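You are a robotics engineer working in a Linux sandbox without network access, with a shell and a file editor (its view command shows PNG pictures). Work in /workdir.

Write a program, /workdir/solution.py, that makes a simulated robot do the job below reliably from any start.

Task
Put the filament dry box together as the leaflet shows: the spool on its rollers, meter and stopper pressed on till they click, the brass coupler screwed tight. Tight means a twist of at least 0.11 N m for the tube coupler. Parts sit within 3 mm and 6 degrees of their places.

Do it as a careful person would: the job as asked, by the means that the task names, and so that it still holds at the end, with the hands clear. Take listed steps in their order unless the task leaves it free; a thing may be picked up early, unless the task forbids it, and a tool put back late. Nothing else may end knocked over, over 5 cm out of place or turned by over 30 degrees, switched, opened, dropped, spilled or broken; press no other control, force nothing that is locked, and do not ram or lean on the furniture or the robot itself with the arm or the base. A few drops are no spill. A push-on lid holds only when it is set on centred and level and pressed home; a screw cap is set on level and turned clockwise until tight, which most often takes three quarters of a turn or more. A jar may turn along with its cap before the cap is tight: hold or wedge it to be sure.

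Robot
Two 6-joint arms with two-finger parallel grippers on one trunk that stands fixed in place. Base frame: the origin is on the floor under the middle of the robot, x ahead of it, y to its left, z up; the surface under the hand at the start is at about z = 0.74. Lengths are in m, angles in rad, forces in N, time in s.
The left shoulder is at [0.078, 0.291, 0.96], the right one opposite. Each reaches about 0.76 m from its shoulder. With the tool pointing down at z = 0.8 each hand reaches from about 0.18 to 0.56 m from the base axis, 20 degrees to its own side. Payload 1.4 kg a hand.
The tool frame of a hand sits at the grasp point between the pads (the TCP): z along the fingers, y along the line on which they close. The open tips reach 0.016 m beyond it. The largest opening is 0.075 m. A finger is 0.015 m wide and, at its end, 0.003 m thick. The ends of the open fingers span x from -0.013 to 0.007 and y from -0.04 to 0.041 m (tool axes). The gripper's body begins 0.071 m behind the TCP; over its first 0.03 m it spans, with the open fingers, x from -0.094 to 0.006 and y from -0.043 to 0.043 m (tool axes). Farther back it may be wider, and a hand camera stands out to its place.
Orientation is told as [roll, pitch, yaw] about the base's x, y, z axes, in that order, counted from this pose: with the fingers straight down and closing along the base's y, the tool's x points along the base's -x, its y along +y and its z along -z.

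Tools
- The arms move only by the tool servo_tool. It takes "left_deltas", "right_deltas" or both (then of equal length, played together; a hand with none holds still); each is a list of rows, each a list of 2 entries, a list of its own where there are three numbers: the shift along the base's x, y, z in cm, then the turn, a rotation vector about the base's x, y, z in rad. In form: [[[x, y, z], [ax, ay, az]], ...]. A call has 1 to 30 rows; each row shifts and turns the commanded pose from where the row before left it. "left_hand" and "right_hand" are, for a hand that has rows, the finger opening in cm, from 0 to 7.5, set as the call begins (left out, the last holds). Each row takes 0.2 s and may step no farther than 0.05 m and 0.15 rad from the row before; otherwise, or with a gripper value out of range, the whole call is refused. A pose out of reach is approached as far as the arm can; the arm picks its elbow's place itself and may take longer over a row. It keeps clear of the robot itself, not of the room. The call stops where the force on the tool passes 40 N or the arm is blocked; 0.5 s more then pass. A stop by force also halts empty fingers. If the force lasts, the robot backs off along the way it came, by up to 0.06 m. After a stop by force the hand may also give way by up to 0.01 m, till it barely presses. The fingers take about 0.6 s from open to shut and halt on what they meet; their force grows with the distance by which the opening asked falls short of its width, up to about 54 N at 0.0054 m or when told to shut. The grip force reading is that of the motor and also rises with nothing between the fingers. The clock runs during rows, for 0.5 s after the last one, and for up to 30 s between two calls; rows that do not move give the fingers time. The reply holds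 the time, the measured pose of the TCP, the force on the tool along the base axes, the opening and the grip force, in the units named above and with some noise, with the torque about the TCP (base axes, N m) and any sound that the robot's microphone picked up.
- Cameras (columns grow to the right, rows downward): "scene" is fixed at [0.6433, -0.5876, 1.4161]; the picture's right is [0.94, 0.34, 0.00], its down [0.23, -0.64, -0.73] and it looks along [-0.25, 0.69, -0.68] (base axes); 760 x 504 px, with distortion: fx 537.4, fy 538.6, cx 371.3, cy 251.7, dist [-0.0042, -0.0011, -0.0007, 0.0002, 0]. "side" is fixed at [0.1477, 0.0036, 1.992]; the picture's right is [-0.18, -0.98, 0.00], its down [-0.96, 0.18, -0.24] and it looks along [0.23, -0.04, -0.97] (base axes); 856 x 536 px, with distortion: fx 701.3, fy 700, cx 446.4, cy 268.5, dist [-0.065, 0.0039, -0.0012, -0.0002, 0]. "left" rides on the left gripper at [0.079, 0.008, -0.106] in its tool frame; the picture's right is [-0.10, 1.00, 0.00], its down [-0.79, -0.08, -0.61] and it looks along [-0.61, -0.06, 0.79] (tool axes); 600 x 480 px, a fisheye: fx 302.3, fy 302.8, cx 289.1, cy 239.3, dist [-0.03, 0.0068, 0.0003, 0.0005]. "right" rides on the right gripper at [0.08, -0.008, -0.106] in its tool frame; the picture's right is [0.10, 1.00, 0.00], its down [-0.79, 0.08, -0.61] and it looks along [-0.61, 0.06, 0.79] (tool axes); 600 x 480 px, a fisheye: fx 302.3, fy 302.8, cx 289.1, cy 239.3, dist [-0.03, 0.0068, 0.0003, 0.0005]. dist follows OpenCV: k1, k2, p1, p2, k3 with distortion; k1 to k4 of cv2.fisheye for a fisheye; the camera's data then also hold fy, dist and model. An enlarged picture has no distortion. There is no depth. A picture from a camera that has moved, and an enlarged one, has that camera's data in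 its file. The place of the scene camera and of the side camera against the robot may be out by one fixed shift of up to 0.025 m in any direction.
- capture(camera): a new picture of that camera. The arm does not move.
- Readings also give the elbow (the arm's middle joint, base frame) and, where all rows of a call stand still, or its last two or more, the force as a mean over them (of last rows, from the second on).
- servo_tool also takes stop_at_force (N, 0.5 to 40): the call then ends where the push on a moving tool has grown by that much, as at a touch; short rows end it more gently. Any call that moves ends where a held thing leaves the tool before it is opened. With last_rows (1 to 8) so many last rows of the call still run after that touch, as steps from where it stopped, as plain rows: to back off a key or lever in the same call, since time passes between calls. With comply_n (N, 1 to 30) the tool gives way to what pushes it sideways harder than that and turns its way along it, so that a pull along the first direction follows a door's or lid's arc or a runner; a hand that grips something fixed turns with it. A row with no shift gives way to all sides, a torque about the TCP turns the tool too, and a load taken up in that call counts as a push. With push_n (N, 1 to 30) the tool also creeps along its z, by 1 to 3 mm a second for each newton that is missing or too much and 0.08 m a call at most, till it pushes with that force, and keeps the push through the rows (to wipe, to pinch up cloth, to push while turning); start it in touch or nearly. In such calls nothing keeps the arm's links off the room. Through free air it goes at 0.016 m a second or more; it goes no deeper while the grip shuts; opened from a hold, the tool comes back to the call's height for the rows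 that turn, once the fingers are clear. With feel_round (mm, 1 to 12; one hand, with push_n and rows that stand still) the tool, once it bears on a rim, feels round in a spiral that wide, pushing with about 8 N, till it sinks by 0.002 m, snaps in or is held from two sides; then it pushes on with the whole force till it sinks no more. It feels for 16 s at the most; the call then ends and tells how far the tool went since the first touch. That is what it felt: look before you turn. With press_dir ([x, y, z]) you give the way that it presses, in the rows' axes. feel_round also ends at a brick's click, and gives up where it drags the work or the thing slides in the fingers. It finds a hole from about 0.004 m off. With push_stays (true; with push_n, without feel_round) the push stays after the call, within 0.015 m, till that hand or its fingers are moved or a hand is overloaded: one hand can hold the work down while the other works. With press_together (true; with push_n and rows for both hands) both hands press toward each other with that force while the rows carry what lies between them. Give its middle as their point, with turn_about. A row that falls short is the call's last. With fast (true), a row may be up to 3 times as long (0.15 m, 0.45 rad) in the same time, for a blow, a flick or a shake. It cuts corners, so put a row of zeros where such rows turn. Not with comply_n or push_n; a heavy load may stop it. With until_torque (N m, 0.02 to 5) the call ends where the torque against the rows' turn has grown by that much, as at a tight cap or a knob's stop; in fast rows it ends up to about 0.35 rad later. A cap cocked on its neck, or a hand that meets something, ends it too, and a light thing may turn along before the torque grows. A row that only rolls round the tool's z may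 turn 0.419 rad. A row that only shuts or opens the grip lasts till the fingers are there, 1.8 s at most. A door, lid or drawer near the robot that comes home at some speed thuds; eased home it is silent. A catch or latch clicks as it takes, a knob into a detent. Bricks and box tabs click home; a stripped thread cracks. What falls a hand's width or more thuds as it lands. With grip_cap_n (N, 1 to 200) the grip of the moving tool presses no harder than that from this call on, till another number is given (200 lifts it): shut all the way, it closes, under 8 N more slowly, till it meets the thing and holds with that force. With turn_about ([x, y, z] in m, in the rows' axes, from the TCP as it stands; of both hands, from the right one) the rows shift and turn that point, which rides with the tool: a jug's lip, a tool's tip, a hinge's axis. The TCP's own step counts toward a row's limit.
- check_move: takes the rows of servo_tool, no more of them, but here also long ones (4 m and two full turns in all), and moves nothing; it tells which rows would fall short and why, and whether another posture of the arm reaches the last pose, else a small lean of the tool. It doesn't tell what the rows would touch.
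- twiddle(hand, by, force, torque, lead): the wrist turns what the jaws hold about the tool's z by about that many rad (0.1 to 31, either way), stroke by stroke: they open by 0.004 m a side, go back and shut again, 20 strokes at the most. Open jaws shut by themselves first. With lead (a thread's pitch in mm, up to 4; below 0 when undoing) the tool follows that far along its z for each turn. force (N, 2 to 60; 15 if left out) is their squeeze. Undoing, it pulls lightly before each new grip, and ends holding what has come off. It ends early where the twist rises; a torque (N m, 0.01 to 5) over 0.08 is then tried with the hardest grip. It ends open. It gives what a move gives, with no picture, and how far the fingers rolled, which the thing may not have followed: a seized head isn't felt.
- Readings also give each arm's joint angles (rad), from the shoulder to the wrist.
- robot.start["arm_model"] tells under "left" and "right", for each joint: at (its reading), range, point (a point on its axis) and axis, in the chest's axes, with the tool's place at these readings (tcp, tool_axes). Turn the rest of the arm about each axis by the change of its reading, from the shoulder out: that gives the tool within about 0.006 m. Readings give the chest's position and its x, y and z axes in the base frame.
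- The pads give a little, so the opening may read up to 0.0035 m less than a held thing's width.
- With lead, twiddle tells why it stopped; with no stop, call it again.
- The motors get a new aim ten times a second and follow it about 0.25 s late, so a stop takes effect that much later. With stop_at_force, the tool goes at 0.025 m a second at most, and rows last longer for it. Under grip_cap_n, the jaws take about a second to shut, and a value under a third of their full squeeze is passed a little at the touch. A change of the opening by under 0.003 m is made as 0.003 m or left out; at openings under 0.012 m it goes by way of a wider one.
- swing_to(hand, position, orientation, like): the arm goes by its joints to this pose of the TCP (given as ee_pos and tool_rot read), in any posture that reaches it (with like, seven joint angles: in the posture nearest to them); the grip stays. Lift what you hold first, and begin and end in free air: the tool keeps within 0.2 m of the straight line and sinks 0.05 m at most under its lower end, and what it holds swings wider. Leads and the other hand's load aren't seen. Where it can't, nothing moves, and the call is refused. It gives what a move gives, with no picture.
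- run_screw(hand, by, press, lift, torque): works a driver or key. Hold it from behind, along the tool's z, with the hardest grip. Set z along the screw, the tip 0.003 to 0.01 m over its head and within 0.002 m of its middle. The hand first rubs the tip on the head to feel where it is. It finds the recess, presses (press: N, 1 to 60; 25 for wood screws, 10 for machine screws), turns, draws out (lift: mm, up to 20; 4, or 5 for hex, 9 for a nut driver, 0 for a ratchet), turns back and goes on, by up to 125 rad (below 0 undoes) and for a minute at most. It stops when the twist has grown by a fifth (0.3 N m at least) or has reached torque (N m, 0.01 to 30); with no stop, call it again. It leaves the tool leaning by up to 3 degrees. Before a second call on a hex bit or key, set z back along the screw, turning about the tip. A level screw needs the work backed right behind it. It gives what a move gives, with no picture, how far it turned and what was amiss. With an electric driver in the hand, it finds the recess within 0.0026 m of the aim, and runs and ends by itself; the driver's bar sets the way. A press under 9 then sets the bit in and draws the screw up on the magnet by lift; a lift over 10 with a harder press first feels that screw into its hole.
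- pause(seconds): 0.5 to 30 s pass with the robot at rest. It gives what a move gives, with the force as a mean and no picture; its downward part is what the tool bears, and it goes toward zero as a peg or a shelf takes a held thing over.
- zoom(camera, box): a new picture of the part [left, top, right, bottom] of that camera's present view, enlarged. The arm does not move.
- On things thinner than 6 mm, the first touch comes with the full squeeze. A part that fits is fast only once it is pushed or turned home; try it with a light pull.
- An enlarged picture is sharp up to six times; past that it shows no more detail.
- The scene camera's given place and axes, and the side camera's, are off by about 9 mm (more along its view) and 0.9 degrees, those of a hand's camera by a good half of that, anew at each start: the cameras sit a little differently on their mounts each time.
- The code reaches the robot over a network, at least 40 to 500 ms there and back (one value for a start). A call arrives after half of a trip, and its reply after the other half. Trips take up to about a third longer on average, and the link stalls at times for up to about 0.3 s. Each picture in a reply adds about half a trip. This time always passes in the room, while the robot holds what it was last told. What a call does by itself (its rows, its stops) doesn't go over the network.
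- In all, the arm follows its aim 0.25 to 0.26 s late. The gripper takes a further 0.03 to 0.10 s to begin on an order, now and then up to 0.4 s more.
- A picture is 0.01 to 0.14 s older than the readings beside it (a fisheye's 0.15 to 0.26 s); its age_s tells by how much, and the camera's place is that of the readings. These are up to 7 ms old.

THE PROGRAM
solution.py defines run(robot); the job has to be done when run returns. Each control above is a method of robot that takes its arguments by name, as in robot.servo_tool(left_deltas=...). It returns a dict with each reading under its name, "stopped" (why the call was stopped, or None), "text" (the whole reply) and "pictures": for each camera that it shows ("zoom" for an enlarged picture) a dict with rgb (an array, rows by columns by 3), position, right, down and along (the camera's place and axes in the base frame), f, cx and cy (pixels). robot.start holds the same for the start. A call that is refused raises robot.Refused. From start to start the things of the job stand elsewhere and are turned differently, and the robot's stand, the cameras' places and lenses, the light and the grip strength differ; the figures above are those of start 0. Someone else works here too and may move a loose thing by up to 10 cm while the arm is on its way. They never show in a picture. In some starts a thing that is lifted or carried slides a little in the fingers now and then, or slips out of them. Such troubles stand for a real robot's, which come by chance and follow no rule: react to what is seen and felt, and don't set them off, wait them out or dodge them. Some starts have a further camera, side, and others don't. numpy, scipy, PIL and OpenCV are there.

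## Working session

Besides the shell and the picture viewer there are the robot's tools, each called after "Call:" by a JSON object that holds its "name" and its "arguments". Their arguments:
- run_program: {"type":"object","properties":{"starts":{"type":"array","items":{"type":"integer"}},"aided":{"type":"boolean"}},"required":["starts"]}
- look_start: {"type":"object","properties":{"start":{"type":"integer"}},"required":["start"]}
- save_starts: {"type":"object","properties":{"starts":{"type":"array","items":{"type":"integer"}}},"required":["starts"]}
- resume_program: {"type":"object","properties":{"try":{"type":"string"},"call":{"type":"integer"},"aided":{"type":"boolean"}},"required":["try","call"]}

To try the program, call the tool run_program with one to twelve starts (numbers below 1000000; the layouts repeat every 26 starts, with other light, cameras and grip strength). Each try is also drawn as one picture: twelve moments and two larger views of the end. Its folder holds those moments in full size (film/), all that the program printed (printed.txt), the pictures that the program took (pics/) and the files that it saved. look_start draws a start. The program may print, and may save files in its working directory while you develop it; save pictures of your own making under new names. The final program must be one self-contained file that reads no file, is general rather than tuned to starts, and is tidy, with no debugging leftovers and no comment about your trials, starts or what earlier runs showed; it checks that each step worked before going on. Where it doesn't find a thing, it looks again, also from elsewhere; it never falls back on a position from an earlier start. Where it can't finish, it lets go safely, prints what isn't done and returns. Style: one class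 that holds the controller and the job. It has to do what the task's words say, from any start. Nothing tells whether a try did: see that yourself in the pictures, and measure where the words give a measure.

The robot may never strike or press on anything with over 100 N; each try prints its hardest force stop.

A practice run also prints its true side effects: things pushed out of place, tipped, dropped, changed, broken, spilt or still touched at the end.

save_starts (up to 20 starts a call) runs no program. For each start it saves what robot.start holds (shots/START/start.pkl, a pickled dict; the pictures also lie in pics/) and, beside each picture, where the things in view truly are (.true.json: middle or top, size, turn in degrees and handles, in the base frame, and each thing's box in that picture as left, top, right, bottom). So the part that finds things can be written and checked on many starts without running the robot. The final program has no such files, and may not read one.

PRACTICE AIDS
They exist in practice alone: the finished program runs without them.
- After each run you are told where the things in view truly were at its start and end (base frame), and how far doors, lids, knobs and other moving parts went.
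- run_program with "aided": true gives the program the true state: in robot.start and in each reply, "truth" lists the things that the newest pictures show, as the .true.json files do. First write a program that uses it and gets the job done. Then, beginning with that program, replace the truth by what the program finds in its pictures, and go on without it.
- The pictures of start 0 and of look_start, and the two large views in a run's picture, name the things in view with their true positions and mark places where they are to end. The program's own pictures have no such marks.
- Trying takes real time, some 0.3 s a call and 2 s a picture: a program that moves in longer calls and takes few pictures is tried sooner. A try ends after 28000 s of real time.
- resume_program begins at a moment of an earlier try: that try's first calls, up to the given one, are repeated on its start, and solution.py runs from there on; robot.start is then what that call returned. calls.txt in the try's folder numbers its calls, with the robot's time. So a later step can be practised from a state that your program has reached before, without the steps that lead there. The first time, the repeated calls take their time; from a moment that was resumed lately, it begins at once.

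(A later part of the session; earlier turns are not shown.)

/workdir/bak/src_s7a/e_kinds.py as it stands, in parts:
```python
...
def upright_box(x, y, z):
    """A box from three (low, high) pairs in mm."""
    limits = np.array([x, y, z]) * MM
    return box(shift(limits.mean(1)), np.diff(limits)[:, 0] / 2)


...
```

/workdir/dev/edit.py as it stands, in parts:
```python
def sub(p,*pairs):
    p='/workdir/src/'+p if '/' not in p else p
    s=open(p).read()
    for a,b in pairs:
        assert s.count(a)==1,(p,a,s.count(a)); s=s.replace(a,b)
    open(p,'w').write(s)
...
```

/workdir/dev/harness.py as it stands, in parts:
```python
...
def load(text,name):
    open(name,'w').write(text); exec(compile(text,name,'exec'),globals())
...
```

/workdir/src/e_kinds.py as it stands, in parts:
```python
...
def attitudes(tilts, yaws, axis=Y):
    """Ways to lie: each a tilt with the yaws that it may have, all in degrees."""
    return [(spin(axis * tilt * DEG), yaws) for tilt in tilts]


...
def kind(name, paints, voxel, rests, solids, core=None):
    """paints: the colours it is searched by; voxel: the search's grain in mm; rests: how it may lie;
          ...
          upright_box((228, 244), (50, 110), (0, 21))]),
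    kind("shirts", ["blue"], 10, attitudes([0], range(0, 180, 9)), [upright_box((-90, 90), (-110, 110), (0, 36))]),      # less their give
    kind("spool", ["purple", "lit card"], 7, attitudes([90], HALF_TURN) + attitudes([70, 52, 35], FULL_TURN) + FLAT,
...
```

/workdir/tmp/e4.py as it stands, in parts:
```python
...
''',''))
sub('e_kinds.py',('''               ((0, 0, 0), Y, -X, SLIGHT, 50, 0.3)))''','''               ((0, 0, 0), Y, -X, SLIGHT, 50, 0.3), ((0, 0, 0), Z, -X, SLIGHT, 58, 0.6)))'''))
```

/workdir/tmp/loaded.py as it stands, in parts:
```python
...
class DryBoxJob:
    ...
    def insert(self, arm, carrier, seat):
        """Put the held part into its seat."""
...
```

```bash
cd /workdir && cat dev/devjob.py; cat bak/sol_dev.py; cat bak/sol_drops.py; cat dev/edit.py; cat dev/sum.sh; cat dev/sum2.sh
```

```text
"""logging subclass + checkpoints"""
from harness import *
import harness, io
class P(pickle.Pickler):
    def persistent_id(s,o):
        if isinstance(o,Record) and 'voxel' in vars(o): return 'upset' if o is UPSET_METER else o.name
class U(pickle.Unpickler):
    def persistent_load(s,p): return UPSET_METER if p=='upset' else KINDS[p]
def mm(v): return np.round(np.asarray(v)*1000,1)
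_fit=harness.fit; LAST=[None]
def fit_logged(*a,**k):
    LAST[0]=_fit(*a,**k); return LAST[0]
harness.fit=fit_logged
_cand=harness.candidates
def cand_logged(kind,views,area,levels,things,*a):
    t0=time.process_time(); r=_cand(kind,views,area,levels,things,*a)
    print('    cand',kind.name,len(levels),'levels',f'{time.process_time()-t0:.0f}s',[(round(c.support*100),round(c.score*100),mm(c.pose[:3,3]).round().astype(int).tolist()) for c in r[:3]]); return r
harness.candidates=cand_logged
class Dev(DryBoxJob):
    verbose=1
    def log(s,*a): print(f'[{s.robot.n} {s.robot.t:.0f}s]',*a)
    def save(s,tag):
        d={k:v for k,v in vars(s).items() if k not in('robot','reply','heard','_v','_press')}
        for v in s.views: v.blurs={}
        if tag!='survey': d['views']=[]
        d['_n']=s.robot.n; d['_truth']=s.robot.truth
        P(open(f'state_{tag}.pkl','wb')).dump(d); s.log('checkpoint',tag)
    @classmethod
    def resume(cls,tap,path):
        s=cls.__new__(cls); d=U(open(path,'rb')).load(); tap.n=d.pop('_n'); tap.truth={**d.pop('_truth'),**tap.truth}
        vars(s).update(d); s.robot=tap; s.heard=''; s.reply=tap.start
        for t in s.things.values(): t.fast=getattr(t,'fast',False); t.turned=getattr(t,'turned',0.)
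        for a in s.arms: a.mishaps=getattr(a,'mishaps',[]); a.adrift=getattr(a,'adrift',False)
        return s
    def shot(s,tag,view,items):
        cv2.imwrite(f'o_{s.robot.n:04d}_{tag}.jpg',overlay(view,items)[...,::-1])
    def refit(s,thing,view,*a,**k):
        p=thing.pose; r=super().refit(thing,view,*a,**k); f=LAST[0]
        s.log('  refit',thing.name,f'sup {f.support:.2f} seen {f.seen:.2f} moved',mm(between(p,f.pose)))
        s.shot(thing.name.replace(' ',''),view,[(thing.kind.shape,f.pose)]); return r
    def best_fit(s,*a):
        LAST[0]=r=super().best_fit(*a); return r
    def sight_fingers(s,arm,views):
        r=super().sight_fingers(arm,views); s.log('  fingers',arm.name,f'{r:.2f}',mm(between(arm.reported_mount,arm.mount))); return r
    def orient(s,thing,views):
        p=thing.pose; super().orient(thing,views); a=length(between(p,thing.pose)[3:])/DEG
        if a>1: s.log('  ORIENT',thing.name,f'by {a:.0f} now {np.arccos(np.clip(thing.pose[2,2],-1,1))/DEG:.0f}',[t['tilt'] for t in s.robot.truth.get(thing.name,[])])
    def judge(s,arm,thing):
        r=super().judge(arm,thing); m=s.misfit(thing); s.log('  judge',thing.name,r,mm(m[:2]),f'{m[2]/DEG:.1f}deg',thing.fast,f'{thing.turned:.2f}',s.truth_rel(thing.kind.name)); return r
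    def best_poke(s,thing):
        r=super().best_poke(thing); s.log('PRESS',thing.name,r.arm.name,f'cost {r.cost:.2f} tilt {np.arccos(-r.poke[2,2])/DEG:.0f}'); return r
    def entered(s,thing):
        r=super().entered(thing); m=s.misfit(thing); s.log('  entered',r,mm(m[:2]),f'{m[2]/DEG:.1f}deg',s.truth_rel(thing.kind.name)); return r
    def inspect(s,parts):
        s.log('INSPECT',[p.name for p in parts]); return super().inspect(parts)
    def close_up(s,*a):
        s._v=super().close_up(*a); return s._v
    def check_hold(s,arm):
        g=arm.grasp; super().check_hold(arm); f=LAST[0]
        s.log('  hold',f'open {arm.opening*1000:.1f} sup {f.support:.2f} seen {f.seen:.2f} moved',mm(between(g,arm.grasp)))
        s.shot('hold',s._v,[(arm.held.kind.shape,f.pose)])
    def off(s,arm,frame): return mm(arm.held.pose[:3,3]-frame[:3,3])
    def dip(s,arm,carrier,seat):
        super().dip(arm,carrier,seat); s.log('  dip: off',s.off(arm,carrier.pose@seat),'rim',mm(arm.held.kind.rim))
    def bear_down(s,arm):
        s._press=(true_tool(arm),TIPS)
        try: return super().bear_down(arm)
        finally: s._press=None
    _press=None
    def send(s,arm,*a,**k):
        r=super().send(arm,*a,**k)
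        if s._press:
            T,p=s._press; N=true_tool(arm); s.log('   press',mm(carry(N,p)-carry(T,p)),mm(between(T,N)[3:]),'F',arm.force,'T',mm(arm.torque),'lead',mm(arm.command-arm.joints).round())
        return r
    def drive(s,arm,*a,**k):
        p=true_tool(arm); r=super().drive(arm,*a,**k)
        if sys._getframe(1).f_code.co_name=='screw': s.log('  stroke',len(a[0]),mm(between(p,true_tool(arm))),'F',arm.force,'T',mm(arm.torque),s.tr())
        return r
    def tr(s):
        T=s.robot.truth; return [(T[n][0]['yaw'],T[n][0]['centre'][2]) for n in('coupler','hood') if n in T]
    def install(s,thing):
        if is_home(thing) and not s.lost: return
        super().install(thing); s.log('PLACED',thing.name,s.truth_rel(thing.kind.name))
    def settle(s,arm,goal,point=PAD,*a,**k):
        n=s.robot.n; fl=k.get('fall',a[2] if len(a)>2 else Z)
        def e():
            d=carry(goal,point)-carry(true_tool(arm),point); d[:2]-=fl[:2]/fl[2]*d[2]; return mm(np.r_[d,between(true_tool(arm),goal)[3:]])
        e0=e()
        r=super().settle(arm,goal,point,*a,**k); s.log('  settle',e0[:3],'->',e(),s.robot.n-n,'steps'); return r
    def find(s,thing):
        s.log('FIND',thing.name,mm(thing.pose[:3,3])); super().find(thing); s.log('  found',mm(centre_of(thing)),'z-axis',thing.pose[:3,2].round(2).tolist(),[(t['centre'],t['tilt']) for t in s.robot.truth.get(thing.kind.name,[])])
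    def grasp(s,plan):
        thing=plan.thing; t=thing.pose@plan.grip; s.log('TAKE',thing.name,plan.arm.name,f'cost {plan.cost:.2f} width {plan.width*1000:.0f} tilt {np.arccos(-t[2,2])/DEG:.0f} to {plan.carrier.name}'); super().grasp(plan)
    def lower(s,arm,frame,*a):
        n=s.robot.n; super().lower(arm,frame,*a); s.log('  lower: off',s.off(arm,frame),'F',arm.force,s.robot.n-n,'steps')
    def read(s,reply):
        super().read(reply); s.watch()
        t=reply.get('text','')
        if reply.get('stopped') or 'heard' in t or 'out of reach' in t: s.log('  !!',[l.replace('; the commanded pose is now the measured one','.') for l in t.split('\n') if not l.startswith(('left_','right_','chest','t:','left joints','right joints'))])
    def watch(s):
        old=getattr(s,'_seen',None) or {}; s._seen={k:[np.array(t['centre']) for t in v] for k,v in s.robot.truth.items()}
        busy=[a.held.kind.name for a in s.arms if a.held is not None]; last=getattr(s,'_busy',{}); last.update({b:s.robot.n for b in busy}); s._busy=last
        for k,v in s._seen.items():
            if k in s.things and s.things[k].carrier is not None and k!='hood' or k+' 1' in s.things and s.things[k+' 2'].carrier is not None: continue
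            for p in v:
                if k in old and len(old[k])==len(v) and s.robot.n-last.get(k,-9)>1 and min(length(p-o) for o in old[k])>0.006: s.log('  MOVED',k,'to',mm(p),'from',[mm(o).tolist() for o in old[k]])
    def truth_rel(s,name):
        T=s.robot.truth; b=T['base'][0]; B=standing(np.array(b['centre'])-[0,0,.0145],b['yaw']*DEG)
        return [(mm(carry(inverse(B),t['centre'])).tolist(),t['yaw']-b['yaw'],t['tilt']) for t in T.get(name,[])]
def start(robot,state=None):
    sys.stdout=open('log.txt','w',buffering=1)
    tap=Tap(robot); return Dev.resume(tap,state) if state else Dev(tap)
import sys; sys.path.insert(0,'/workdir/dev')
from devjob import *
class X(Dev):
    def survey(s):
        super().survey(); s.save("survey")
    @contextlib.contextmanager
    def trying(s):
        with super().trying():
            try: yield
            except ValueError: traceback.print_exc(file=sys.stdout); raise
def run(robot):
    sys.stdout=open('log.txt','w',buffering=1)
    job=X(Tap(robot))
    try: job.run()
    except Exception: traceback.print_exc(file=sys.stdout)
    finally: job.robot.save(); job.save('end'); print('CPU',time.process_time(),'RSS',__import__('resource').getrusage(0).ru_maxrss//1024)
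import sys; sys.path.insert(0,'/workdir/dev')
from devjob import *
_gone=harness.is_gone
def gone(thing,*a):
    r=_gone(thing,*a)
    if r: print('    STRAY',thing.name,f'{LAST[0].support:.2f} {LAST[0].seen:.2f}')
    return r
harness.is_gone=gone
class T(Dev):
    """lets every part fall once on its way, to try the recovery"""
    def survey(s):
        super().survey(); s.save('survey'); s.dropped=set(); s.dice=np.random.default_rng(int(s.robot.start['pictures']['left']['rgb'].sum()))
    def drive(s,arm,path,*a,**k):
        t=arm.held
        if t is not None and sys._getframe(1).f_code.co_name=='travel' and t.name not in s.dropped:
            s.dropped.add(t.name); path=np.array(path)
            n=max(2,int(len(path)*s.dice.uniform(.15,.45 if t.name in('hood','spool') else .85)))
            super().drive(arm,path[:n],*a,**k); s.log('DROP',t.name,mm(centre_of(t)).round()); arm.held=None; arm.load=0.
            super().drive(arm,path[n:n+2] if len(path)>n else path[-1:],**{arm.name+'_hand':min(arm.opening*100+1.5,7.5)})
            raise s.missing(t,'was let fall')
        return super().drive(arm,path,*a,**k)
    def plan(s,thing):
        try: return super().plan(thing)
        except Trouble: s.save('noplan%d'%s.robot.n); raise
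    def find(s,thing):
        s.save('find%d'%s.robot.n); super().find(thing)
    def screw(s,arm):
        return True
    @contextlib.contextmanager
    def trying(s):
        with super().trying():
            try: yield
            except ValueError: traceback.print_exc(file=sys.stdout); raise
def run(robot):
    sys.stdout=open('log.txt','w',buffering=1)
    job=T(Tap(robot))
    try: job.run()
    except Exception: traceback.print_exc(file=sys.stdout)
    finally: job.robot.save(); job.save('end'); print('CPU',time.process_time())
def sub(p,*pairs):
    p='/workdir/src/'+p if '/' not in p else p
    s=open(p).read()
    for a,b in pairs:
        assert s.count(a)==1,(p,a,s.count(a)); s=s.replace(a,b)
    open(p,'w').write(s)
def replace_def(p,name,text):
    """replace a function/method (with decorators) by new text"""
    import re
    p='/workdir/src/'+p if '/' not in p else p
    L=open(p).read().split('\n'); i=[k for k,l in enumerate(L) if re.match(r'\s*def '+name+r'\(',l)]; assert len(i)==1,(name,i); i=i[0]
    ind=len(L[i])-len(L[i].lstrip()); j=i+1
    while j<len(L) and (not L[j].strip() or len(L[j])-len(L[j].lstrip())>ind): j+=1
    while not L[j-1].strip(): j-=1
    while L[i-1].strip().startswith('@'): i-=1
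    new=text.strip('\n').split('\n') if text.strip() else []
    if not new and i>0 and not L[i-1].strip(): i-=1
    open(p,'w').write('\n'.join(L[:i]+new+L[j:]))
#!/bin/bash
# summary of a run: dev/sum.sh 029 [starts]
r=$1; shift; for d in ${@:-$(ls -d runs/${r}_start* | sed 's/.*start//')}; do echo "== $d"; grep -E "TAKE|PRESS|Trying|FIND|INSPECT|Giving|Not done|MOVED|Traceback|Error|put together" runs/${r}_start$d/log.txt | sed -E 's/^\[([0-9]+) [0-9]+s\] +/\1 /; s/ cost ([0-9.]+)( width [0-9]+)? tilt / \1\//; s/TAKE //; s/ to (base|hood)//; s/ left/ L/; s/ right/ R/; s/Trying again: /!! /; s/ from \[\[.*//; s/INSPECT .*,.*/INSP*/; s/cartridge /car/; s/roller /rol/' | cut -c1-90 | uniq -c | sed -E 's/^ +1 //; s/^ +([0-9]+) /\1x /' | paste -sd'|' | cut -c1-${W:-1500}; done
#!/bin/bash
r=$1; shift
for s in "$@"; do echo "== $s"; grep -E "GAVE|DROP|PLACED|TAKE|Trying|Giving|STRAY|Traceback|Error|found" runs/${r}_start$s/log.txt | sed -E "s/^\[([0-9]+) [0-9]+s\] +/\1 /; s/\[\{'name.*'centre': (\[[^]]*\]).*'tilt': ([0-9]+).*/\1 t\2/; s/ cost ([0-9.]+) width ([0-9]+) tilt / \1 w\2 t/; s/TAKE //; s/ to (base|hood)//; s/ left/ L/; s/ right/ R/; s/Trying again: the /!! /; s/cartridge /car/; s/roller /rol/; s/found .*z-axis \[[^]]*\]/found/; s/ to board/>b/; s/PLACED ([a-z]+).*/OK/; s/DROP [a-z]+ \[.* ([0-9]+)\.\]/DROP z\1/; s/ ([0-9]+\.[0-9])[0-9]+ w/ \1 w/g; s/, /,/g; s/0\.([0-9])/.\1/g" | grep -v "let fall" | sed -E 's/^[0-9]+ (stopper|meter|coupler|hood|spool|car|rol)/\1/' | uniq -c | sed -E 's/^ +1 //; s/^ +([0-9]+) /\1x /' | paste -sd'|' | cut -c1-${W:-1200}; done
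```

```bash
cd /workdir && python3 - <<'E'
import json,glob,numpy as np
for s in range(26):
    T={}
    for f in glob.glob(f'/workdir/shots/{s}/pics/*.true.json'):
        d=json.load(open(f)); d=d if isinstance(d,list) else d.get('things',d)
        for t in d: T.setdefault(t['name'],[]).append(t)
    a=T['folded blue t-shirt'][0]; b=T['dry box kit board'][0]
    print(s,a['centre'],a.get('size'),a.get('yaw'),'|',b['centre'],b.get('yaw'),np.round(np.subtract(a['centre'],b['centre']),3))
print(T.keys())
E
```

```text
0 [0.455, 0.395, 0.771] [0.189, 0.229, 0.021] -89.0 | [0.46, -0.05, 0.743] -90.0 [-0.005  0.445  0.028]
1 [0.405, 0.445, 0.771] [0.189, 0.229, 0.021] -89.0 | [0.413, 0.008, 0.743] -89.0 [-0.008  0.437  0.028]
2 [0.455, 0.445, 0.771] [0.189, 0.229, 0.021] -89.0 | [0.46, 0.0, 0.743] -90.0 [-0.005  0.445  0.028]
3 [0.455, 0.445, 0.771] [0.189, 0.229, 0.021] -89.0 | [0.447, 0.003, 0.743] -91.0 [0.008 0.442 0.028]
4 [0.455, 0.445, 0.771] [0.189, 0.229, 0.021] -89.0 | [0.456, 0.017, 0.743] -88.0 [-0.001  0.428  0.028]
5 [0.405, 0.445, 0.771] [0.189, 0.229, 0.021] -89.0 | [0.401, 0.003, 0.743] -88.0 [0.004 0.442 0.028]
6 [0.405, 0.295, 0.771] [0.189, 0.229, 0.021] -89.0 | [0.426, -0.152, 0.743] -90.0 [-0.021  0.447  0.028]
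7 [0.455, 0.495, 0.771] [0.189, 0.229, 0.021] -89.0 | [0.455, 0.048, 0.743] -88.0 [0.    0.447 0.028]
8 [0.355, 0.395, 0.771] [0.189, 0.229, 0.021] -89.0 | [0.355, -0.046, 0.743] -88.0 [0.    0.441 0.028]
9 [0.505, 0.445, 0.771] [0.189, 0.229, 0.021] -89.0 | [0.51, 0.0, 0.743] -90.0 [-0.005  0.445  0.028]
10 [0.405, 0.395, 0.771] [0.189, 0.229, 0.021] -89.0 | [0.41, -0.05, 0.743] -90.0 [-0.005  0.445  0.028]
11 [0.455, 0.445, 0.771] [0.189, 0.229, 0.021] -89.0 | [0.462, 0.012, 0.743] -91.0 [-0.007  0.433  0.028]
12 [0.405, 0.295, 0.771] [0.189, 0.229, 0.021] -89.0 | [0.409, -0.144, 0.743] -91.0 [-0.004  0.439  0.028]
13 [0.405, 0.495, 0.771] [0.189, 0.229, 0.021] -89.0 | [0.41, 0.05, 0.743] -90.0 [-0.005  0.445  0.028]
14 [0.355, 0.445, 0.771] [0.189, 0.229, 0.021] -89.0 | [0.357, 0.001, 0.743] -89.0 [-0.002  0.444  0.028]
15 [0.405, 0.445, 0.771] [0.189, 0.229, 0.021] -89.0 | [0.41, 0.0, 0.743] -90.0 [-0.005  0.445  0.028]
16 [0.455, 0.345, 0.771] [0.189, 0.229, 0.021] -89.0 | [0.445, -0.106, 0.743] -89.0 [0.01  0.451 0.028]
17 [0.405, 0.295, 0.771] [0.189, 0.229, 0.021] -89.0 | [0.416, -0.181, 0.743] -88.0 [-0.011  0.476  0.028]
18 [0.355, 0.395, 0.771] [0.189, 0.229, 0.021] -89.0 | [0.345, -0.034, 0.743] -92.0 [0.01  0.429 0.028]
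19 [0.355, 0.395, 0.771] [0.189, 0.229, 0.021] -89.0 | [0.36, -0.05, 0.743] -90.0 [-0.005  0.445  0.028]
20 [0.455, 0.345, 0.771] [0.189, 0.229, 0.021] -89.0 | [0.45, -0.106, 0.743] -92.0 [0.005 0.451 0.028]
21 [0.405, 0.345, 0.771] [0.189, 0.229, 0.021] -89.0 | [0.41, -0.1, 0.743] -90.0 [-0.005  0.445  0.028]
22 [0.405, 0.295, 0.771] [0.189, 0.229, 0.021] -89.0 | [0.393, -0.155, 0.743] -93.0 [0.012 0.45  0.028]
23 [0.355, 0.395, 0.771] [0.189, 0.229, 0.021] -89.0 | [0.36, -0.06, 0.743] -91.0 [-0.005  0.455  0.028]
24 [0.455, 0.345, 0.771] [0.189, 0.229, 0.021] -89.0 | [0.456, -0.096, 0.743] -89.0 [-0.001  0.441  0.028]
25 [0.455, 0.345, 0.771] [0.189, 0.229, 0.021] -89.0 | [0.462, -0.098, 0.743] -89.0 [-0.007  0.443  0.028]
dict_keys(['roller base', 'spool roller', 'desiccant cartridge', 'sample spool', 'clear hood', 'humidity meter', 'outlet stopper', 'tube coupler', 'roller rest', 'dry box kit board', 'folded blue t-shirt', 'spool cradle'])
```

View /workdir/start0/pics/000_side.png

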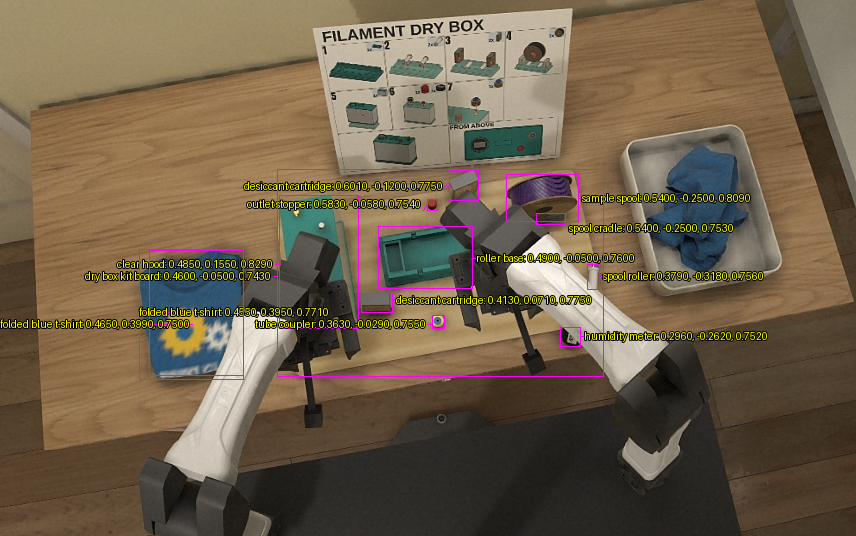

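```bash
cd /workdir && python3 - <<'E'
import sys; sys.path.insert(0,'dev')
from edit import *
sub('e_kinds.py',('''    kind("shirts", ["blue"], 10, attitudes([0], range(0, 180, 9)), [upright_box((-90, 90), (-110, 110), (0, 36))]),      # less their give''',
'''    kind("shirts", ["blue"], 10, attitudes([0], range(72, 109, 9)), [upright_box((-90, 90), (-110, 110), (0, 36))]),'''))
E
nproc; (timeout 550 python3 tmp/shirts.py $(ls -d runs/043_start* | head -6) > tmp/s1.txt 2>&1 & timeout 550 python3 tmp/shirts.py $(ls -d runs/043_start* | tail -6) > tmp/s2.txt 2>&1 &  timeout 550 python3 tmp/shirts.py $(ls -d runs/037_start* | head -6) > tmp/s3.txt 2>&1 & timeout 550 python3 tmp/shirts.py $(ls -d runs/037_start* | tail -6) > tmp/s4.txt 2>&1; wait); cat tmp/s[1-4].txt | grep -v "^{" 
```

```text
2
043_start11 16 1s [(np.float32(0.07), np.float32(0.32), [7.0, -6.0], 78), (np.float32(0.04), np.float32(0.26), [18.0, -61.0], 89), (np.float32(0.1), np.float32(0.23), [66.0, 7.0], 90)]
043_start13 16 1s [(np.float32(0.15), np.float32(0.41), [10.0, 2.0], 87), (np.float32(0.05), np.float32(0.26), [4.0, -68.0], 89)]
043_start16 16 2s [(np.float32(0.16), np.float32(0.49), [14.0, 11.0], 90), (np.float32(0.1), np.float32(0.27), [79.0, 10.0], 89), (np.float32(0.02), np.float32(0.13), [-97.0, -98.0], 79)]
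043_start18 16 1s [(np.float32(0.12), np.float32(0.43), [7.0, 8.0], 91), (np.float32(0.08), np.float32(0.24), [70.0, 9.0], 91), (np.float32(0.03), np.float32(0.13), [-96.0, -103.0], 81)]
043_start21 16 1s [(np.float32(0.1), np.float32(0.44), [12.0, 2.0], 93), (np.float32(0.07), np.float32(0.25), [68.0, 7.0], 90), (np.float32(0.03), np.float32(0.13), [-106.0, -101.0], 79)]
043_start22 18 2s [(np.float32(0.1), np.float32(0.44), [-1.0, 1.0], 92), (np.float32(0.07), np.float32(0.26), [65.0, 8.0], 90), (np.float32(0.02), np.float32(0.13), [-104.0, -97.0], 81)]
043_start21 16 1s [(np.float32(0.1), np.float32(0.44), [12.0, 2.0], 93), (np.float32(0.07), np.float32(0.25), [68.0, 7.0], 90), (np.float32(0.03), np.float32(0.13), [-106.0, -101.0], 79)]
043_start22 18 2s [(np.float32(0.1), np.float32(0.44), [-1.0, 1.0], 92), (np.float32(0.07), np.float32(0.26), [65.0, 8.0], 90), (np.float32(0.02), np.float32(0.13), [-104.0, -97.0], 81)]
043_start25 16 1s [(np.float32(0.17), np.float32(0.49), [24.0, 5.0], 88), (np.float32(0.11), np.float32(0.28), [92.0, 3.0], 88), (np.float32(0.04), np.float32(0.24), [18.0, -75.0], 86)]
043_start3 16 2s [(np.float32(0.08), np.float32(0.36), [7.0, -3.0], 82), (np.float32(0.05), np.float32(0.32), [-12.0, -8.0], 102), (np.float32(0.1), np.float32(0.26), [63.0, 8.0], 92)]
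043_start5 16 2s [(np.float32(0.15), np.float32(0.45), [8.0, 7.0], 90), (np.float32(0.03), np.float32(0.24), [3.0, -63.0], 87), (np.float32(0.09), np.float32(0.24), [66.0, 8.0], 90)]
043_start9 16 1s [(np.float32(0.12), np.float32(0.41), [1.0, 6.0], 91), (np.float32(0.07), np.float32(0.3), [5.0, -66.0], 93), (np.float32(0.05), np.float32(0.19), [77.0, -5.0], 87)]
037_start37 16 1s [(np.float32(0.12), np.float32(0.4), [11.0, 4.0], 89), (np.float32(0.1), np.float32(0.25), [76.0, 7.0], 85), (np.float32(0.02), np.float32(0.12), [-98.0, -100.0], 81)]
037_start43 17 1s [(np.float32(0.11), np.float32(0.45), [17.0, 1.0], 86), (np.float32(0.1), np.float32(0.3), [82.0, -3.0], 91), (np.float32(0.03), np.float32(0.13), [-91.0, -103.0], 78)]
037_start50 16 1s [(np.float32(0.17), np.float32(0.5), [7.0, 6.0], 90), (np.float32(0.09), np.float32(0.25), [74.0, 6.0], 90), (np.float32(0.03), np.float32(0.14), [-114.0, -102.0], 76)]
037_start54 16 2s [(np.float32(0.06), np.float32(0.34), [-8.0, -3.0], 75), (np.float32(0.07), np.float32(0.31), [-6.0, -11.0], 107), (np.float32(0.08), np.float32(0.22), [82.0, 7.0], 85)]
037_start59 16 1s [(np.float32(0.14), np.float32(0.43), [4.0, 8.0], 90), (np.float32(0.08), np.float32(0.23), [77.0, 8.0], 90), (np.float32(0.02), np.float32(0.14), [-92.0, -101.0], 81)]
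037_start66 16 1s [(np.float32(0.06), np.float32(0.37), [-8.0, 3.0], 78), (np.float32(0.05), np.float32(0.31), [-2.0, -6.0], 100), (np.float32(0.12), np.float32(0.29), [63.0, 5.0], 90)]
037_start50 16 1s [(np.float32(0.17), np.float32(0.5), [7.0, 6.0], 90), (np.float32(0.09), np.float32(0.25), [74.0, 6.0], 90), (np.float32(0.03), np.float32(0.14), [-114.0, -102.0], 76)]
037_start54 16 2s [(np.float32(0.06), np.float32(0.34), [-8.0, -3.0], 75), (np.float32(0.07), np.float32(0.31), [-6.0, -11.0], 107), (np.float32(0.08), np.float32(0.22), [82.0, 7.0], 85)]
037_start59 16 1s [(np.float32(0.14), np.float32(0.43), [4.0, 8.0], 90), (np.float32(0.08), np.float32(0.23), [77.0, 8.0], 90), (np.float32(0.02), np.float32(0.14), [-92.0, -101.0], 81)]
037_start66 16 1s [(np.float32(0.06), np.float32(0.37), [-8.0, 3.0], 78), (np.float32(0.05), np.float32(0.31), [-2.0, -6.0], 100), (np.float32(0.12), np.float32(0.29), [63.0, 5.0], 90)]
037_start73 16 1s [(np.float32(0.16), np.float32(0.49), [19.0, 8.0], 89), (np.float32(0.03), np.float32(0.23), [-28.0, -71.0], 80), (np.float32(0.03), np.float32(0.15), [-89.0, -99.0], 79)]
037_start81 16 1s [(np.float32(0.16), np.float32(0.43), [1.0, 7.0], 92), (np.float32(0.08), np.float32(0.22), [77.0, 11.0], 93), (np.float32(0.02), np.float32(0.12), [-115.0, -94.0], 73)]
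```

```bash
cd /workdir && cat src/d_arms.py | sed -n 1,219p
```

```text
# ---------------------------------------------------------------- kinematics

# Joint axes and their offsets from the joint before: swivel, shoulder, elbow, wrist pitch, wrist side, roll.
LINKS = ((Z, (0, 0, 0)), (Y, (0.02, 0, 0)), (Y, (0, 0, 0.264)), (Y, (-0.06, 0, 0.245)), (-X, (0, 0, 0.074)), (Z, (0, 0, 0)))
TOOL_OFFSET = np.array([0.044, 0, 0.1663])
UPPER_ARM, FOREARM, ELBOW_CRANK = 0.264, np.hypot(0.245, 0.06), np.arctan2(0.06, 0.245)
JOINT_LOW = np.array([-2.2, -1.0, ELBOW_CRANK + 0.25, -1.535, -1.535, -2.059])
JOINT_HIGH = np.array([2.2, 2.05, 2.9, 1.535, 1.535, 2.059])
FRICTION_LAG = np.array([8, 22, 14, 13, 16, 14]) * 1e-3      # how far a joint trails its command
STIFFNESS = np.array([80, 80, 80, 12, 10, 10])               # N m per rad
BACKLASH = np.array([3.3, 0, 0, 0, 2.1, 1.5]) * 1e-3
# Expected size of an arm's errors: joint zeros, sag, the foot's pose, the tool's pose.
ERROR_SPREAD = np.repeat([0.03, 0.04, 0.007, 0.012, 0.002, 0.005], [6, 4, 3, 3, 3, 3])


def link_frames(joints):
    """Frames of the six links and of the tool, relative to the arm's foot; joints may be a stack."""
    frames = [np.eye(4)]
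    for k, (axis, offset) in enumerate(LINKS):
        frames.append(frames[-1] @ shift(offset) @ spins(axis, joints[..., k]))
    return frames[1:] + [frames[-1] @ shift(TOOL_OFFSET)]


def solve_joints(tool):
    """Joint angles for tool poses relative to the arm's foot (nan where out of reach)."""
    x, z = tool[..., :3, 0], tool[..., :3, 2]
    wrist = tool[..., :3, 3] - TOOL_OFFSET[0] * x - TOOL_OFFSET[2] * z
    swivel = np.arctan2(wrist[..., 1], wrist[..., 0])
    level = np.swapaxes(spins(Z, swivel)[..., :3, :3], -1, -2)
    x, z, wrist = (np.moveaxis((level @ v[..., None])[..., 0], -1, 0) for v in (x, z, wrist))
    pitch, side = np.arctan2(z[0], z[2]) % (2 * np.pi), np.arcsin(np.clip(z[1], -1, 1))
    out = wrist[0] - LINKS[1][1][0] - LINKS[4][1][2] * np.sin(pitch)
    up = wrist[2] - LINKS[4][1][2] * np.cos(pitch)
    cosine = (out ** 2 + up ** 2 - UPPER_ARM ** 2 - FOREARM ** 2) / (2 * UPPER_ARM * FOREARM)
    bend = np.where(np.abs(cosine) < 1, np.arccos(np.clip(cosine, -1, 1)), np.nan)
    shoulder = np.arctan2(out, up) - np.arctan2(FOREARM * np.sin(bend), UPPER_ARM + FOREARM * np.cos(bend))
    roll = np.arctan2(x[1] * np.cos(side) - (x[0] * np.sin(pitch) + x[2] * np.cos(pitch)) * np.sin(side),
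                      x[0] * np.cos(pitch) - x[2] * np.sin(pitch))
    elbow = bend + ELBOW_CRANK
    return np.stack([swivel, shoulder, elbow, pitch - shoulder - elbow, side, roll], -1)


def gravity_levers(joints):
    """How far the arm reaches out from the shoulder, from the elbow and from the wrist."""
    slopes = np.cumsum(joints[..., 1:4], -1) - [0, ELBOW_CRANK, 0]
    return np.cumsum((np.sin(slopes) * [UPPER_ARM, FOREARM, 0.14])[..., ::-1], -1)[..., ::-1]


def joint_errors(errors, joints):
    """How far the links stand from their readings: zero offsets, and sag in proportion to gravity's lever."""
    sideways = -0.07 * np.sin(joints[..., 4:5]) * np.cos(joints[..., 1:4].sum(-1, keepdims=True))
    still = np.zeros_like(sideways)
    return errors[:6] + np.concatenate([still, errors[6:9] * gravity_levers(joints), -errors[9] * sideways, still], -1)


def friction_lag(arm, joints):
    """How far the joints trail their command the way that they last moved; the shoulder the more, the more it bears."""
    shares, lever = arm.sense.copy(), gravity_levers(joints)[0]
    shares[1] = shares[1] * (0.17 + 2.4 * lever) + 0.08 - 0.63 * lever
    return shares * arm.play


def true_frames(arm, joints, errors=None):
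    """Where the links and the tool of an arm really are, by its calibration."""
    errors = arm.errors if errors is None else errors
    frames = [nudged(arm.foot, errors[10:16]) @ f for f in link_frames(joints + joint_errors(errors, joints))]
    return frames[:-1] + [frames[-1] @ nudged(np.eye(4), errors[16:])]


def true_tool(arm, joints=None):
    return true_frames(arm, arm.joints if joints is None else joints)[-1]


def joints_for(arm, tool):
    """The joint angles at which the tool really has the given poses."""
    ideal = solve_joints(inverse(nudged(arm.foot, arm.errors[10:16])) @ tool @ inverse(nudged(np.eye(4), arm.errors[16:])))
    return ideal - joint_errors(arm.errors, ideal - arm.errors[:6])


def joint_room(joints):
    """Distance from the nearest joint limit, negative where a pose is out of reach."""
    return np.nan_to_num(np.minimum(joints - JOINT_LOW, JOINT_HIGH - joints).min(-1), nan=-1)


def tool_slopes(arm, joints, point):
    """Motion of a point that rides with the tool, and the tool's turn, per joint angle."""
    frames = true_frames(arm, joints)
    axes = [frame[:3, :3] @ axis for frame, (axis, _) in zip(frames, LINKS)]
    return np.array([np.r_[np.cross(axis, point - frame[:3, 3]), axis] for frame, axis in zip(frames, axes)]).T


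def calibrate(arms, sightings, landmark):
    """Errors of the arms, and the pose of a landmark, that best explain how the hand cameras saw it."""
    size = len(ERROR_SPREAD)
    state = np.concatenate([arm.errors for arm in arms] + [np.zeros(6)])
    level = between(landmark, standing([*landmark[:2, 3], BOARD], heading(landmark)))
    expected = np.r_[np.zeros(size * len(arms)), level]
    spread = np.concatenate([ERROR_SPREAD] * len(arms) + [[1, 1, 0.003, 0.012, 0.012, 1]])

    def gaps(values):
        place, result = nudged(landmark, values[-6:]), np.zeros((len(sightings), 6))
        for k, arm in enumerate(arms):
            own = [i for i, s in enumerate(sightings) if s.arm is arm]
            if own:
                tools = true_frames(arm, np.array([sightings[i].joints for i in own]), values[k * size:(k + 1) * size])[-1]
                seen = tools @ arm.mount @ np.array([sightings[i].from_camera for i in own])
                result[own] = np.c_[seen[:, :3, 3] - place[:3, 3], turn_of(seen @ inverse(place))]
        return result / np.repeat([0.0009, 0.004], 3)

    for _ in range(4):
        now = gaps(state)
        weight = np.repeat(1 / (1 + (now ** 2).sum(1) / (4 * np.median((now ** 2).sum(1)) + 12)), 6)
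        slopes = np.stack([(gaps(state + 1e-6 * e) - now).ravel() for e in np.eye(len(state))], 1) / 1e-6
        state = state - np.linalg.solve(slopes.T @ (slopes * weight[:, None]) + np.diag(spread ** -2),
                                        slopes.T @ (now.ravel() * weight) + (state - expected) / spread ** 2)
    return [state[k * size:(k + 1) * size] for k in range(len(arms))], nudged(landmark, state[-6:])


# ---------------------------------------------------------------- clearance

FAR = 0.03              # clearances beyond this are not told apart
BODY_MARGIN = 0.009     # what the robot keeps between an arm and its body
FOREARM_BALLS = np.array([(-0.06, 0, 0.1), (-0.06, 0, 0.17), (-0.06, 0, 0.245)])
WRIST_BALLS = np.array([(0, 0, 0.04), (-0.06, 0, 0.074)])


def box(frame, half_sizes):
    return Record(frame=frame, half=np.array(half_sizes, float), round=False)


def drum(frame, radius, half_height):
    return Record(frame=frame, half=np.array([radius, radius, half_height], float), round=True)


def upright_box(x, y, z):
    """A box from three (low, high) pairs in mm."""
    limits = np.array([x, y, z]) * MM
    return box(shift(limits.mean(1)), np.diff(limits)[:, 0] / 2)


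def upright_drum(radius, z, centre=(0, 0)):
    return drum(shift(np.array([*centre, np.mean(z)]) * MM), radius * MM, (z[1] - z[0]) / 2 * MM)


# The robot's stand, its mast, and the feet of the arms with their plates.
BODY = [upright_box((-100, 160), (-420, 420), (790, 855)), upright_drum(45, (850, 1600), (-30, 0)),
        *[upright_drum(65, (850, 1050), (60, y)) for y in (-300, 300)],
        *[upright_box((-100, 80), (y - 105, y + 105), (850, 878)) for y in (-300, 300)]]


def placed(solids, frame):
    return [Record(frame=frame @ solid.frame, half=solid.half, round=solid.round) for solid in solids]


def distance_to(solid, points):
    """Signed distance from points to a box or drum."""
    local = carry(inverse(solid.frame), points)
    if solid.round:
        beyond = np.stack([length(local[..., :2]), np.abs(local[..., 2])], -1) - solid.half[1:]
    else:
        beyond = np.abs(local) - solid.half
    return length(np.maximum(beyond, 0)) + np.minimum(beyond.max(-1), 0)


def clearance(balls, radii, solids):
    """For each set of balls (sets, balls, 3), the least gap to the solids."""
    gaps = np.full(balls.shape[:2], FAR)
    x, y, z = (np.ascontiguousarray(balls[..., k]) for k in range(3))
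    for solid in solids:
        centre, extent = solid.frame[:3, 3], np.abs(solid.frame[:3, :3]) @ solid.half + FAR
        near = np.nonzero((np.abs(z - centre[2]) < extent[2] + radii) & (np.abs(x - centre[0]) < extent[0] + radii)
                          & (np.abs(y - centre[1]) < extent[1] + radii))
        gaps[near] = np.minimum(gaps[near], distance_to(solid, balls[near]) - radii[near[1]])
    return gaps.min(1)


def in_sight(eyes, points, solids):
    """Whether the lines from eyes to points pass the solids' bounding boxes."""
    free = np.ones(np.broadcast(eyes, points).shape[:-1], bool)
    for solid in solids:
        start, end = carry(inverse(solid.frame), eyes), carry(inverse(solid.frame), points)
        planes = np.array([(side * solid.half - start) / (end - start + 1e-9) for side in (-1, 1)])
        free &= np.maximum(planes.min(0).max(-1), 0) > np.minimum(planes.max(0).min(-1), 1)
    return free


def hand_balls(opening):
    """Balls (x, y, z, radius) in the tool frame that fill the hand; the farther from the tips, the more padded."""
    balls = [(90, 0, -132, 30)] + [(x, 0, -122, 14) for x in (0, 20, 40, 60)] + [(-44, 0, z, 38) for z in (-105, -135, -165)]
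    balls += [(x, y, -76, 18) for x in (-84, -57, -31, -4) for y in (-40, -13, 13, 40)]
    for z, back, thickness, count in ((14.5, -5.5, 3, 3), (9, -10, 4, 4), (2, -17, 5, 4), (-6, -24, 7, 4), (-16, -34, 10, 4),
                                      (-28, -53, 15, 4), (-40, -78, 21, 5), (-55, -97, 29, 5)):
        radius = thickness / 2
        balls += [(x, side * (opening / 2 / MM + radius), z, radius + max(0, -z) / 20)
                  for x in np.linspace(back + radius, 6.5 - radius, count) for side in (-1, 1)]
    return np.array(balls) * MM


def arm_clearance(arm, joints, balls, solids):
    """Least gap between the solids and an arm whose tool carries the given balls, for a stack of joint angles.

    The robot keeps clear of its own body and of the other arm's shoulder by its readings, so that is allowed for as well.
    """
    def gaps(errors, solids):
        frames = true_frames(arm, joints, errors)
        centres = np.concatenate([carry_each(frames[-1], balls[:, :3]), carry_each(frames[2], FOREARM_BALLS),
                                  carry_each(frames[3], WRIST_BALLS)], 1)
        return clearance(centres, np.r_[balls[:, 3], [0.05] * 5], solids)

    shoulder = upright_drum(92, (850, 1100), (60, -300 * arm.side))
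    return np.minimum(gaps(arm.errors, solids), gaps(0 * arm.errors, [*BODY, shoulder]) - BODY_MARGIN)


def strides(start, end, size):
    """Evenly spaced joint angles from just after start to end, no joint moving by more than size at a time."""
    count = max(1, int(np.ceil(np.abs(end - start).max() / size)))
    return start + (end - start) * (np.arange(1, count + 1) / count)[:, None]
```

```bash
cd /workdir && cat tmp/settle_stats.py; cat tmp/drift.py; cat tmp/tp.py
```

```text
import re,glob,numpy as np
rows=[]
for f in sorted(glob.glob('/workdir/runs/03[2-9]_*/log.txt')+glob.glob('/workdir/runs/04*_*/log.txt')):
    L=open(f).read().split('\n')
    for i,l in enumerate(L):
        if ' TAKE ' in l:
            m=re.search(r'TAKE (\w+( \d)?) (\w+) cost (\S+) width (\d+) tilt (\d+) to (\w+)',l)
            S=[]
            for j in range(i+1,min(i+14,len(L))):
                if 'TAKE' in L[j] or 'hold' in L[j] or 'stroke' in L[j] or 'Trying' in L[j]: break
                if 'settle' in L[j]: S.append(L[j])
            if len(S)==2 and m:
                a=re.findall(r'\[([^\]]*)\]',S[1]); e=np.array(a[2].split(),float); n=int(re.search(r'(\d+) steps',S[1]).group(1))
                nxt=L[j] if j<len(L) else ''
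                rows.append((m.group(1).split()[0],'screw' if 'stroke' in nxt else 'try' if 'Trying' in nxt else 'take',int(m.group(6)),e,n,f.split('/')[3],l[:14],nxt))
import collections
for key in sorted(set((r[0],r[1]) for r in rows)):
    R=[r for r in rows if (r[0],r[1])==key]; E=np.array([r[3] for r in R]); lev=np.hypot(E[:,0],E[:,1])
    print(key,len(R),'5 steps',sum(r[4]==5 for r in R),'level pct',np.percentile(lev,[50,90,99,100]).round(1),'z pct',np.percentile(E[:,2],[0,1,10,50,90,99,100]).round(1))
for r in rows:
    if np.hypot(*r[3][:2])>3.2 or abs(r[3][2])>2.8 or r[1]=='try': print(r[0],r[1],r[2],r[3],r[4],r[5],r[6],r[7][:70])
import sys; sys.path.insert(0,'/workdir/dev')
from harness import *
def series(folder):
    d=pickle.load(open(folder+'/tape.pkl','rb')); st=d['start']; S={}
    for name in('left','right'):
        pts=st['arm_model'][name]['point']; foot=shift(np.add(st['chest position'],[*pts[0][:2],pts[1][2]]))
        T=DryBoxJob.reported_tool(st,name); sense=np.zeros(6); c0=solve_joints(inverse(foot)@T); out=[]; q0=c0; reset=0
        for i,(n,k,r) in enumerate(d['log'],1):
            if isinstance(r,str): continue
            if n=='swing_to' and k['hand']==name:
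                T=pose(Rotation.from_euler('xyz',k['orientation']).as_matrix()@np.diag([-1,1,-1]),k['position']); reset+=1; c0=solve_joints(inverse(foot)@T)
            if n=='servo_tool' and name+'_deltas' in k:
                Ts=[]
                for s,w in k[name+'_deltas']: T=nudged(T,np.r_[np.array(s)/100,w]); Ts.append(T)
                C=solve_joints(inverse(foot)@np.array(Ts)); 
                for c in C:
                    sense=np.where(np.abs(c-c0)>1e-5,np.sign(c-c0),sense); c0=c
                M=DryBoxJob.reported_tool(r,name); q=solve_joints(inverse(foot)@M)
                if len(Ts)>=8 and len(Ts)<30 and not r['stopped'] and r[name+'_finger_force']<3:
                    a=Record(sense=sense,play=FRICTION_LAG); e=c0-friction_lag(a,c0)
                    out.append(np.r_[i,reset,between(link_frames(e)[-1],link_frames(q)[-1])*1000,(q-e)*1000,q])
        S[name]=np.array(out)
    return S
if __name__=='__main__':
  np.set_printoptions(precision=1,suppress=True,linewidth=200)
  for f in sys.argv[1:]:
    for name,A in series(f).items():
        for r in np.unique(A[:,1]):
            B=A[A[:,1]==r]
            for part in np.array_split(B,max(1,len(B)//14)):
                if len(part)>4: print(f[5:],name,int(r),int(part[0,0]),int(part[-1,0]),len(part),'med',np.nanmedian(part[:,2:8],0),'mad',1.48*np.nanmedian(np.abs(part[:,2:8]-np.nanmedian(part[:,2:8],0)),0),'j',np.nanmedian(part[:,8:14],0))
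import sys; sys.path.insert(0,'/workdir/dev')
from harness import *
folder,a,b=sys.argv[1],int(sys.argv[2]),int(sys.argv[3])
d=pickle.load(open(folder+'/tape.pkl','rb')); st=d['start']
np.set_printoptions(precision=0,suppress=True,linewidth=200)
cmd={}
for name in('left','right'):
    pts=st['arm_model'][name]['point']; foot=shift(np.add(st['chest position'],[*pts[0][:2],pts[1][2]]))
    cmd[name]=[foot,DryBoxJob.reported_tool(st,name)]
for i,(n,k,r) in enumerate(d['log'],1):
    if isinstance(r,str): 
        if a<=i<=b: print(i,n,'REFUSED',r[:100])
        continue
    for name in('left','right'):
        foot,T=cmd[name]
        used=False
        if n=='servo_tool' and name+'_deltas' in k:
            for s,w in k[name+'_deltas']: T=nudged(T,np.r_[np.array(s)/100,w])
            used=True
        if n=='swing_to' and k['hand']==name:
            T=pose(Rotation.from_euler('xyz',k['orientation']).as_matrix()@np.diag([-1,1,-1]),k['position']); used=True
        cmd[name][1]=T
        if used and a<=i<=b:
            q=solve_joints(inverse(foot)@DryBoxJob.reported_tool(r,name)); c=solve_joints(inverse(foot)@T)
            print(i,n[:2],name[0],len(k.get(name+'_deltas',[])),'q',q*1000,'lead',(c-q)*1000,'F',np.array(r[name+'_ft_force']),'op',round(r[name+'_opening']*1000),r.get('stopped') or '')
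    if n in('zoom','capture') and a<=i<=b: print(i,n)
```

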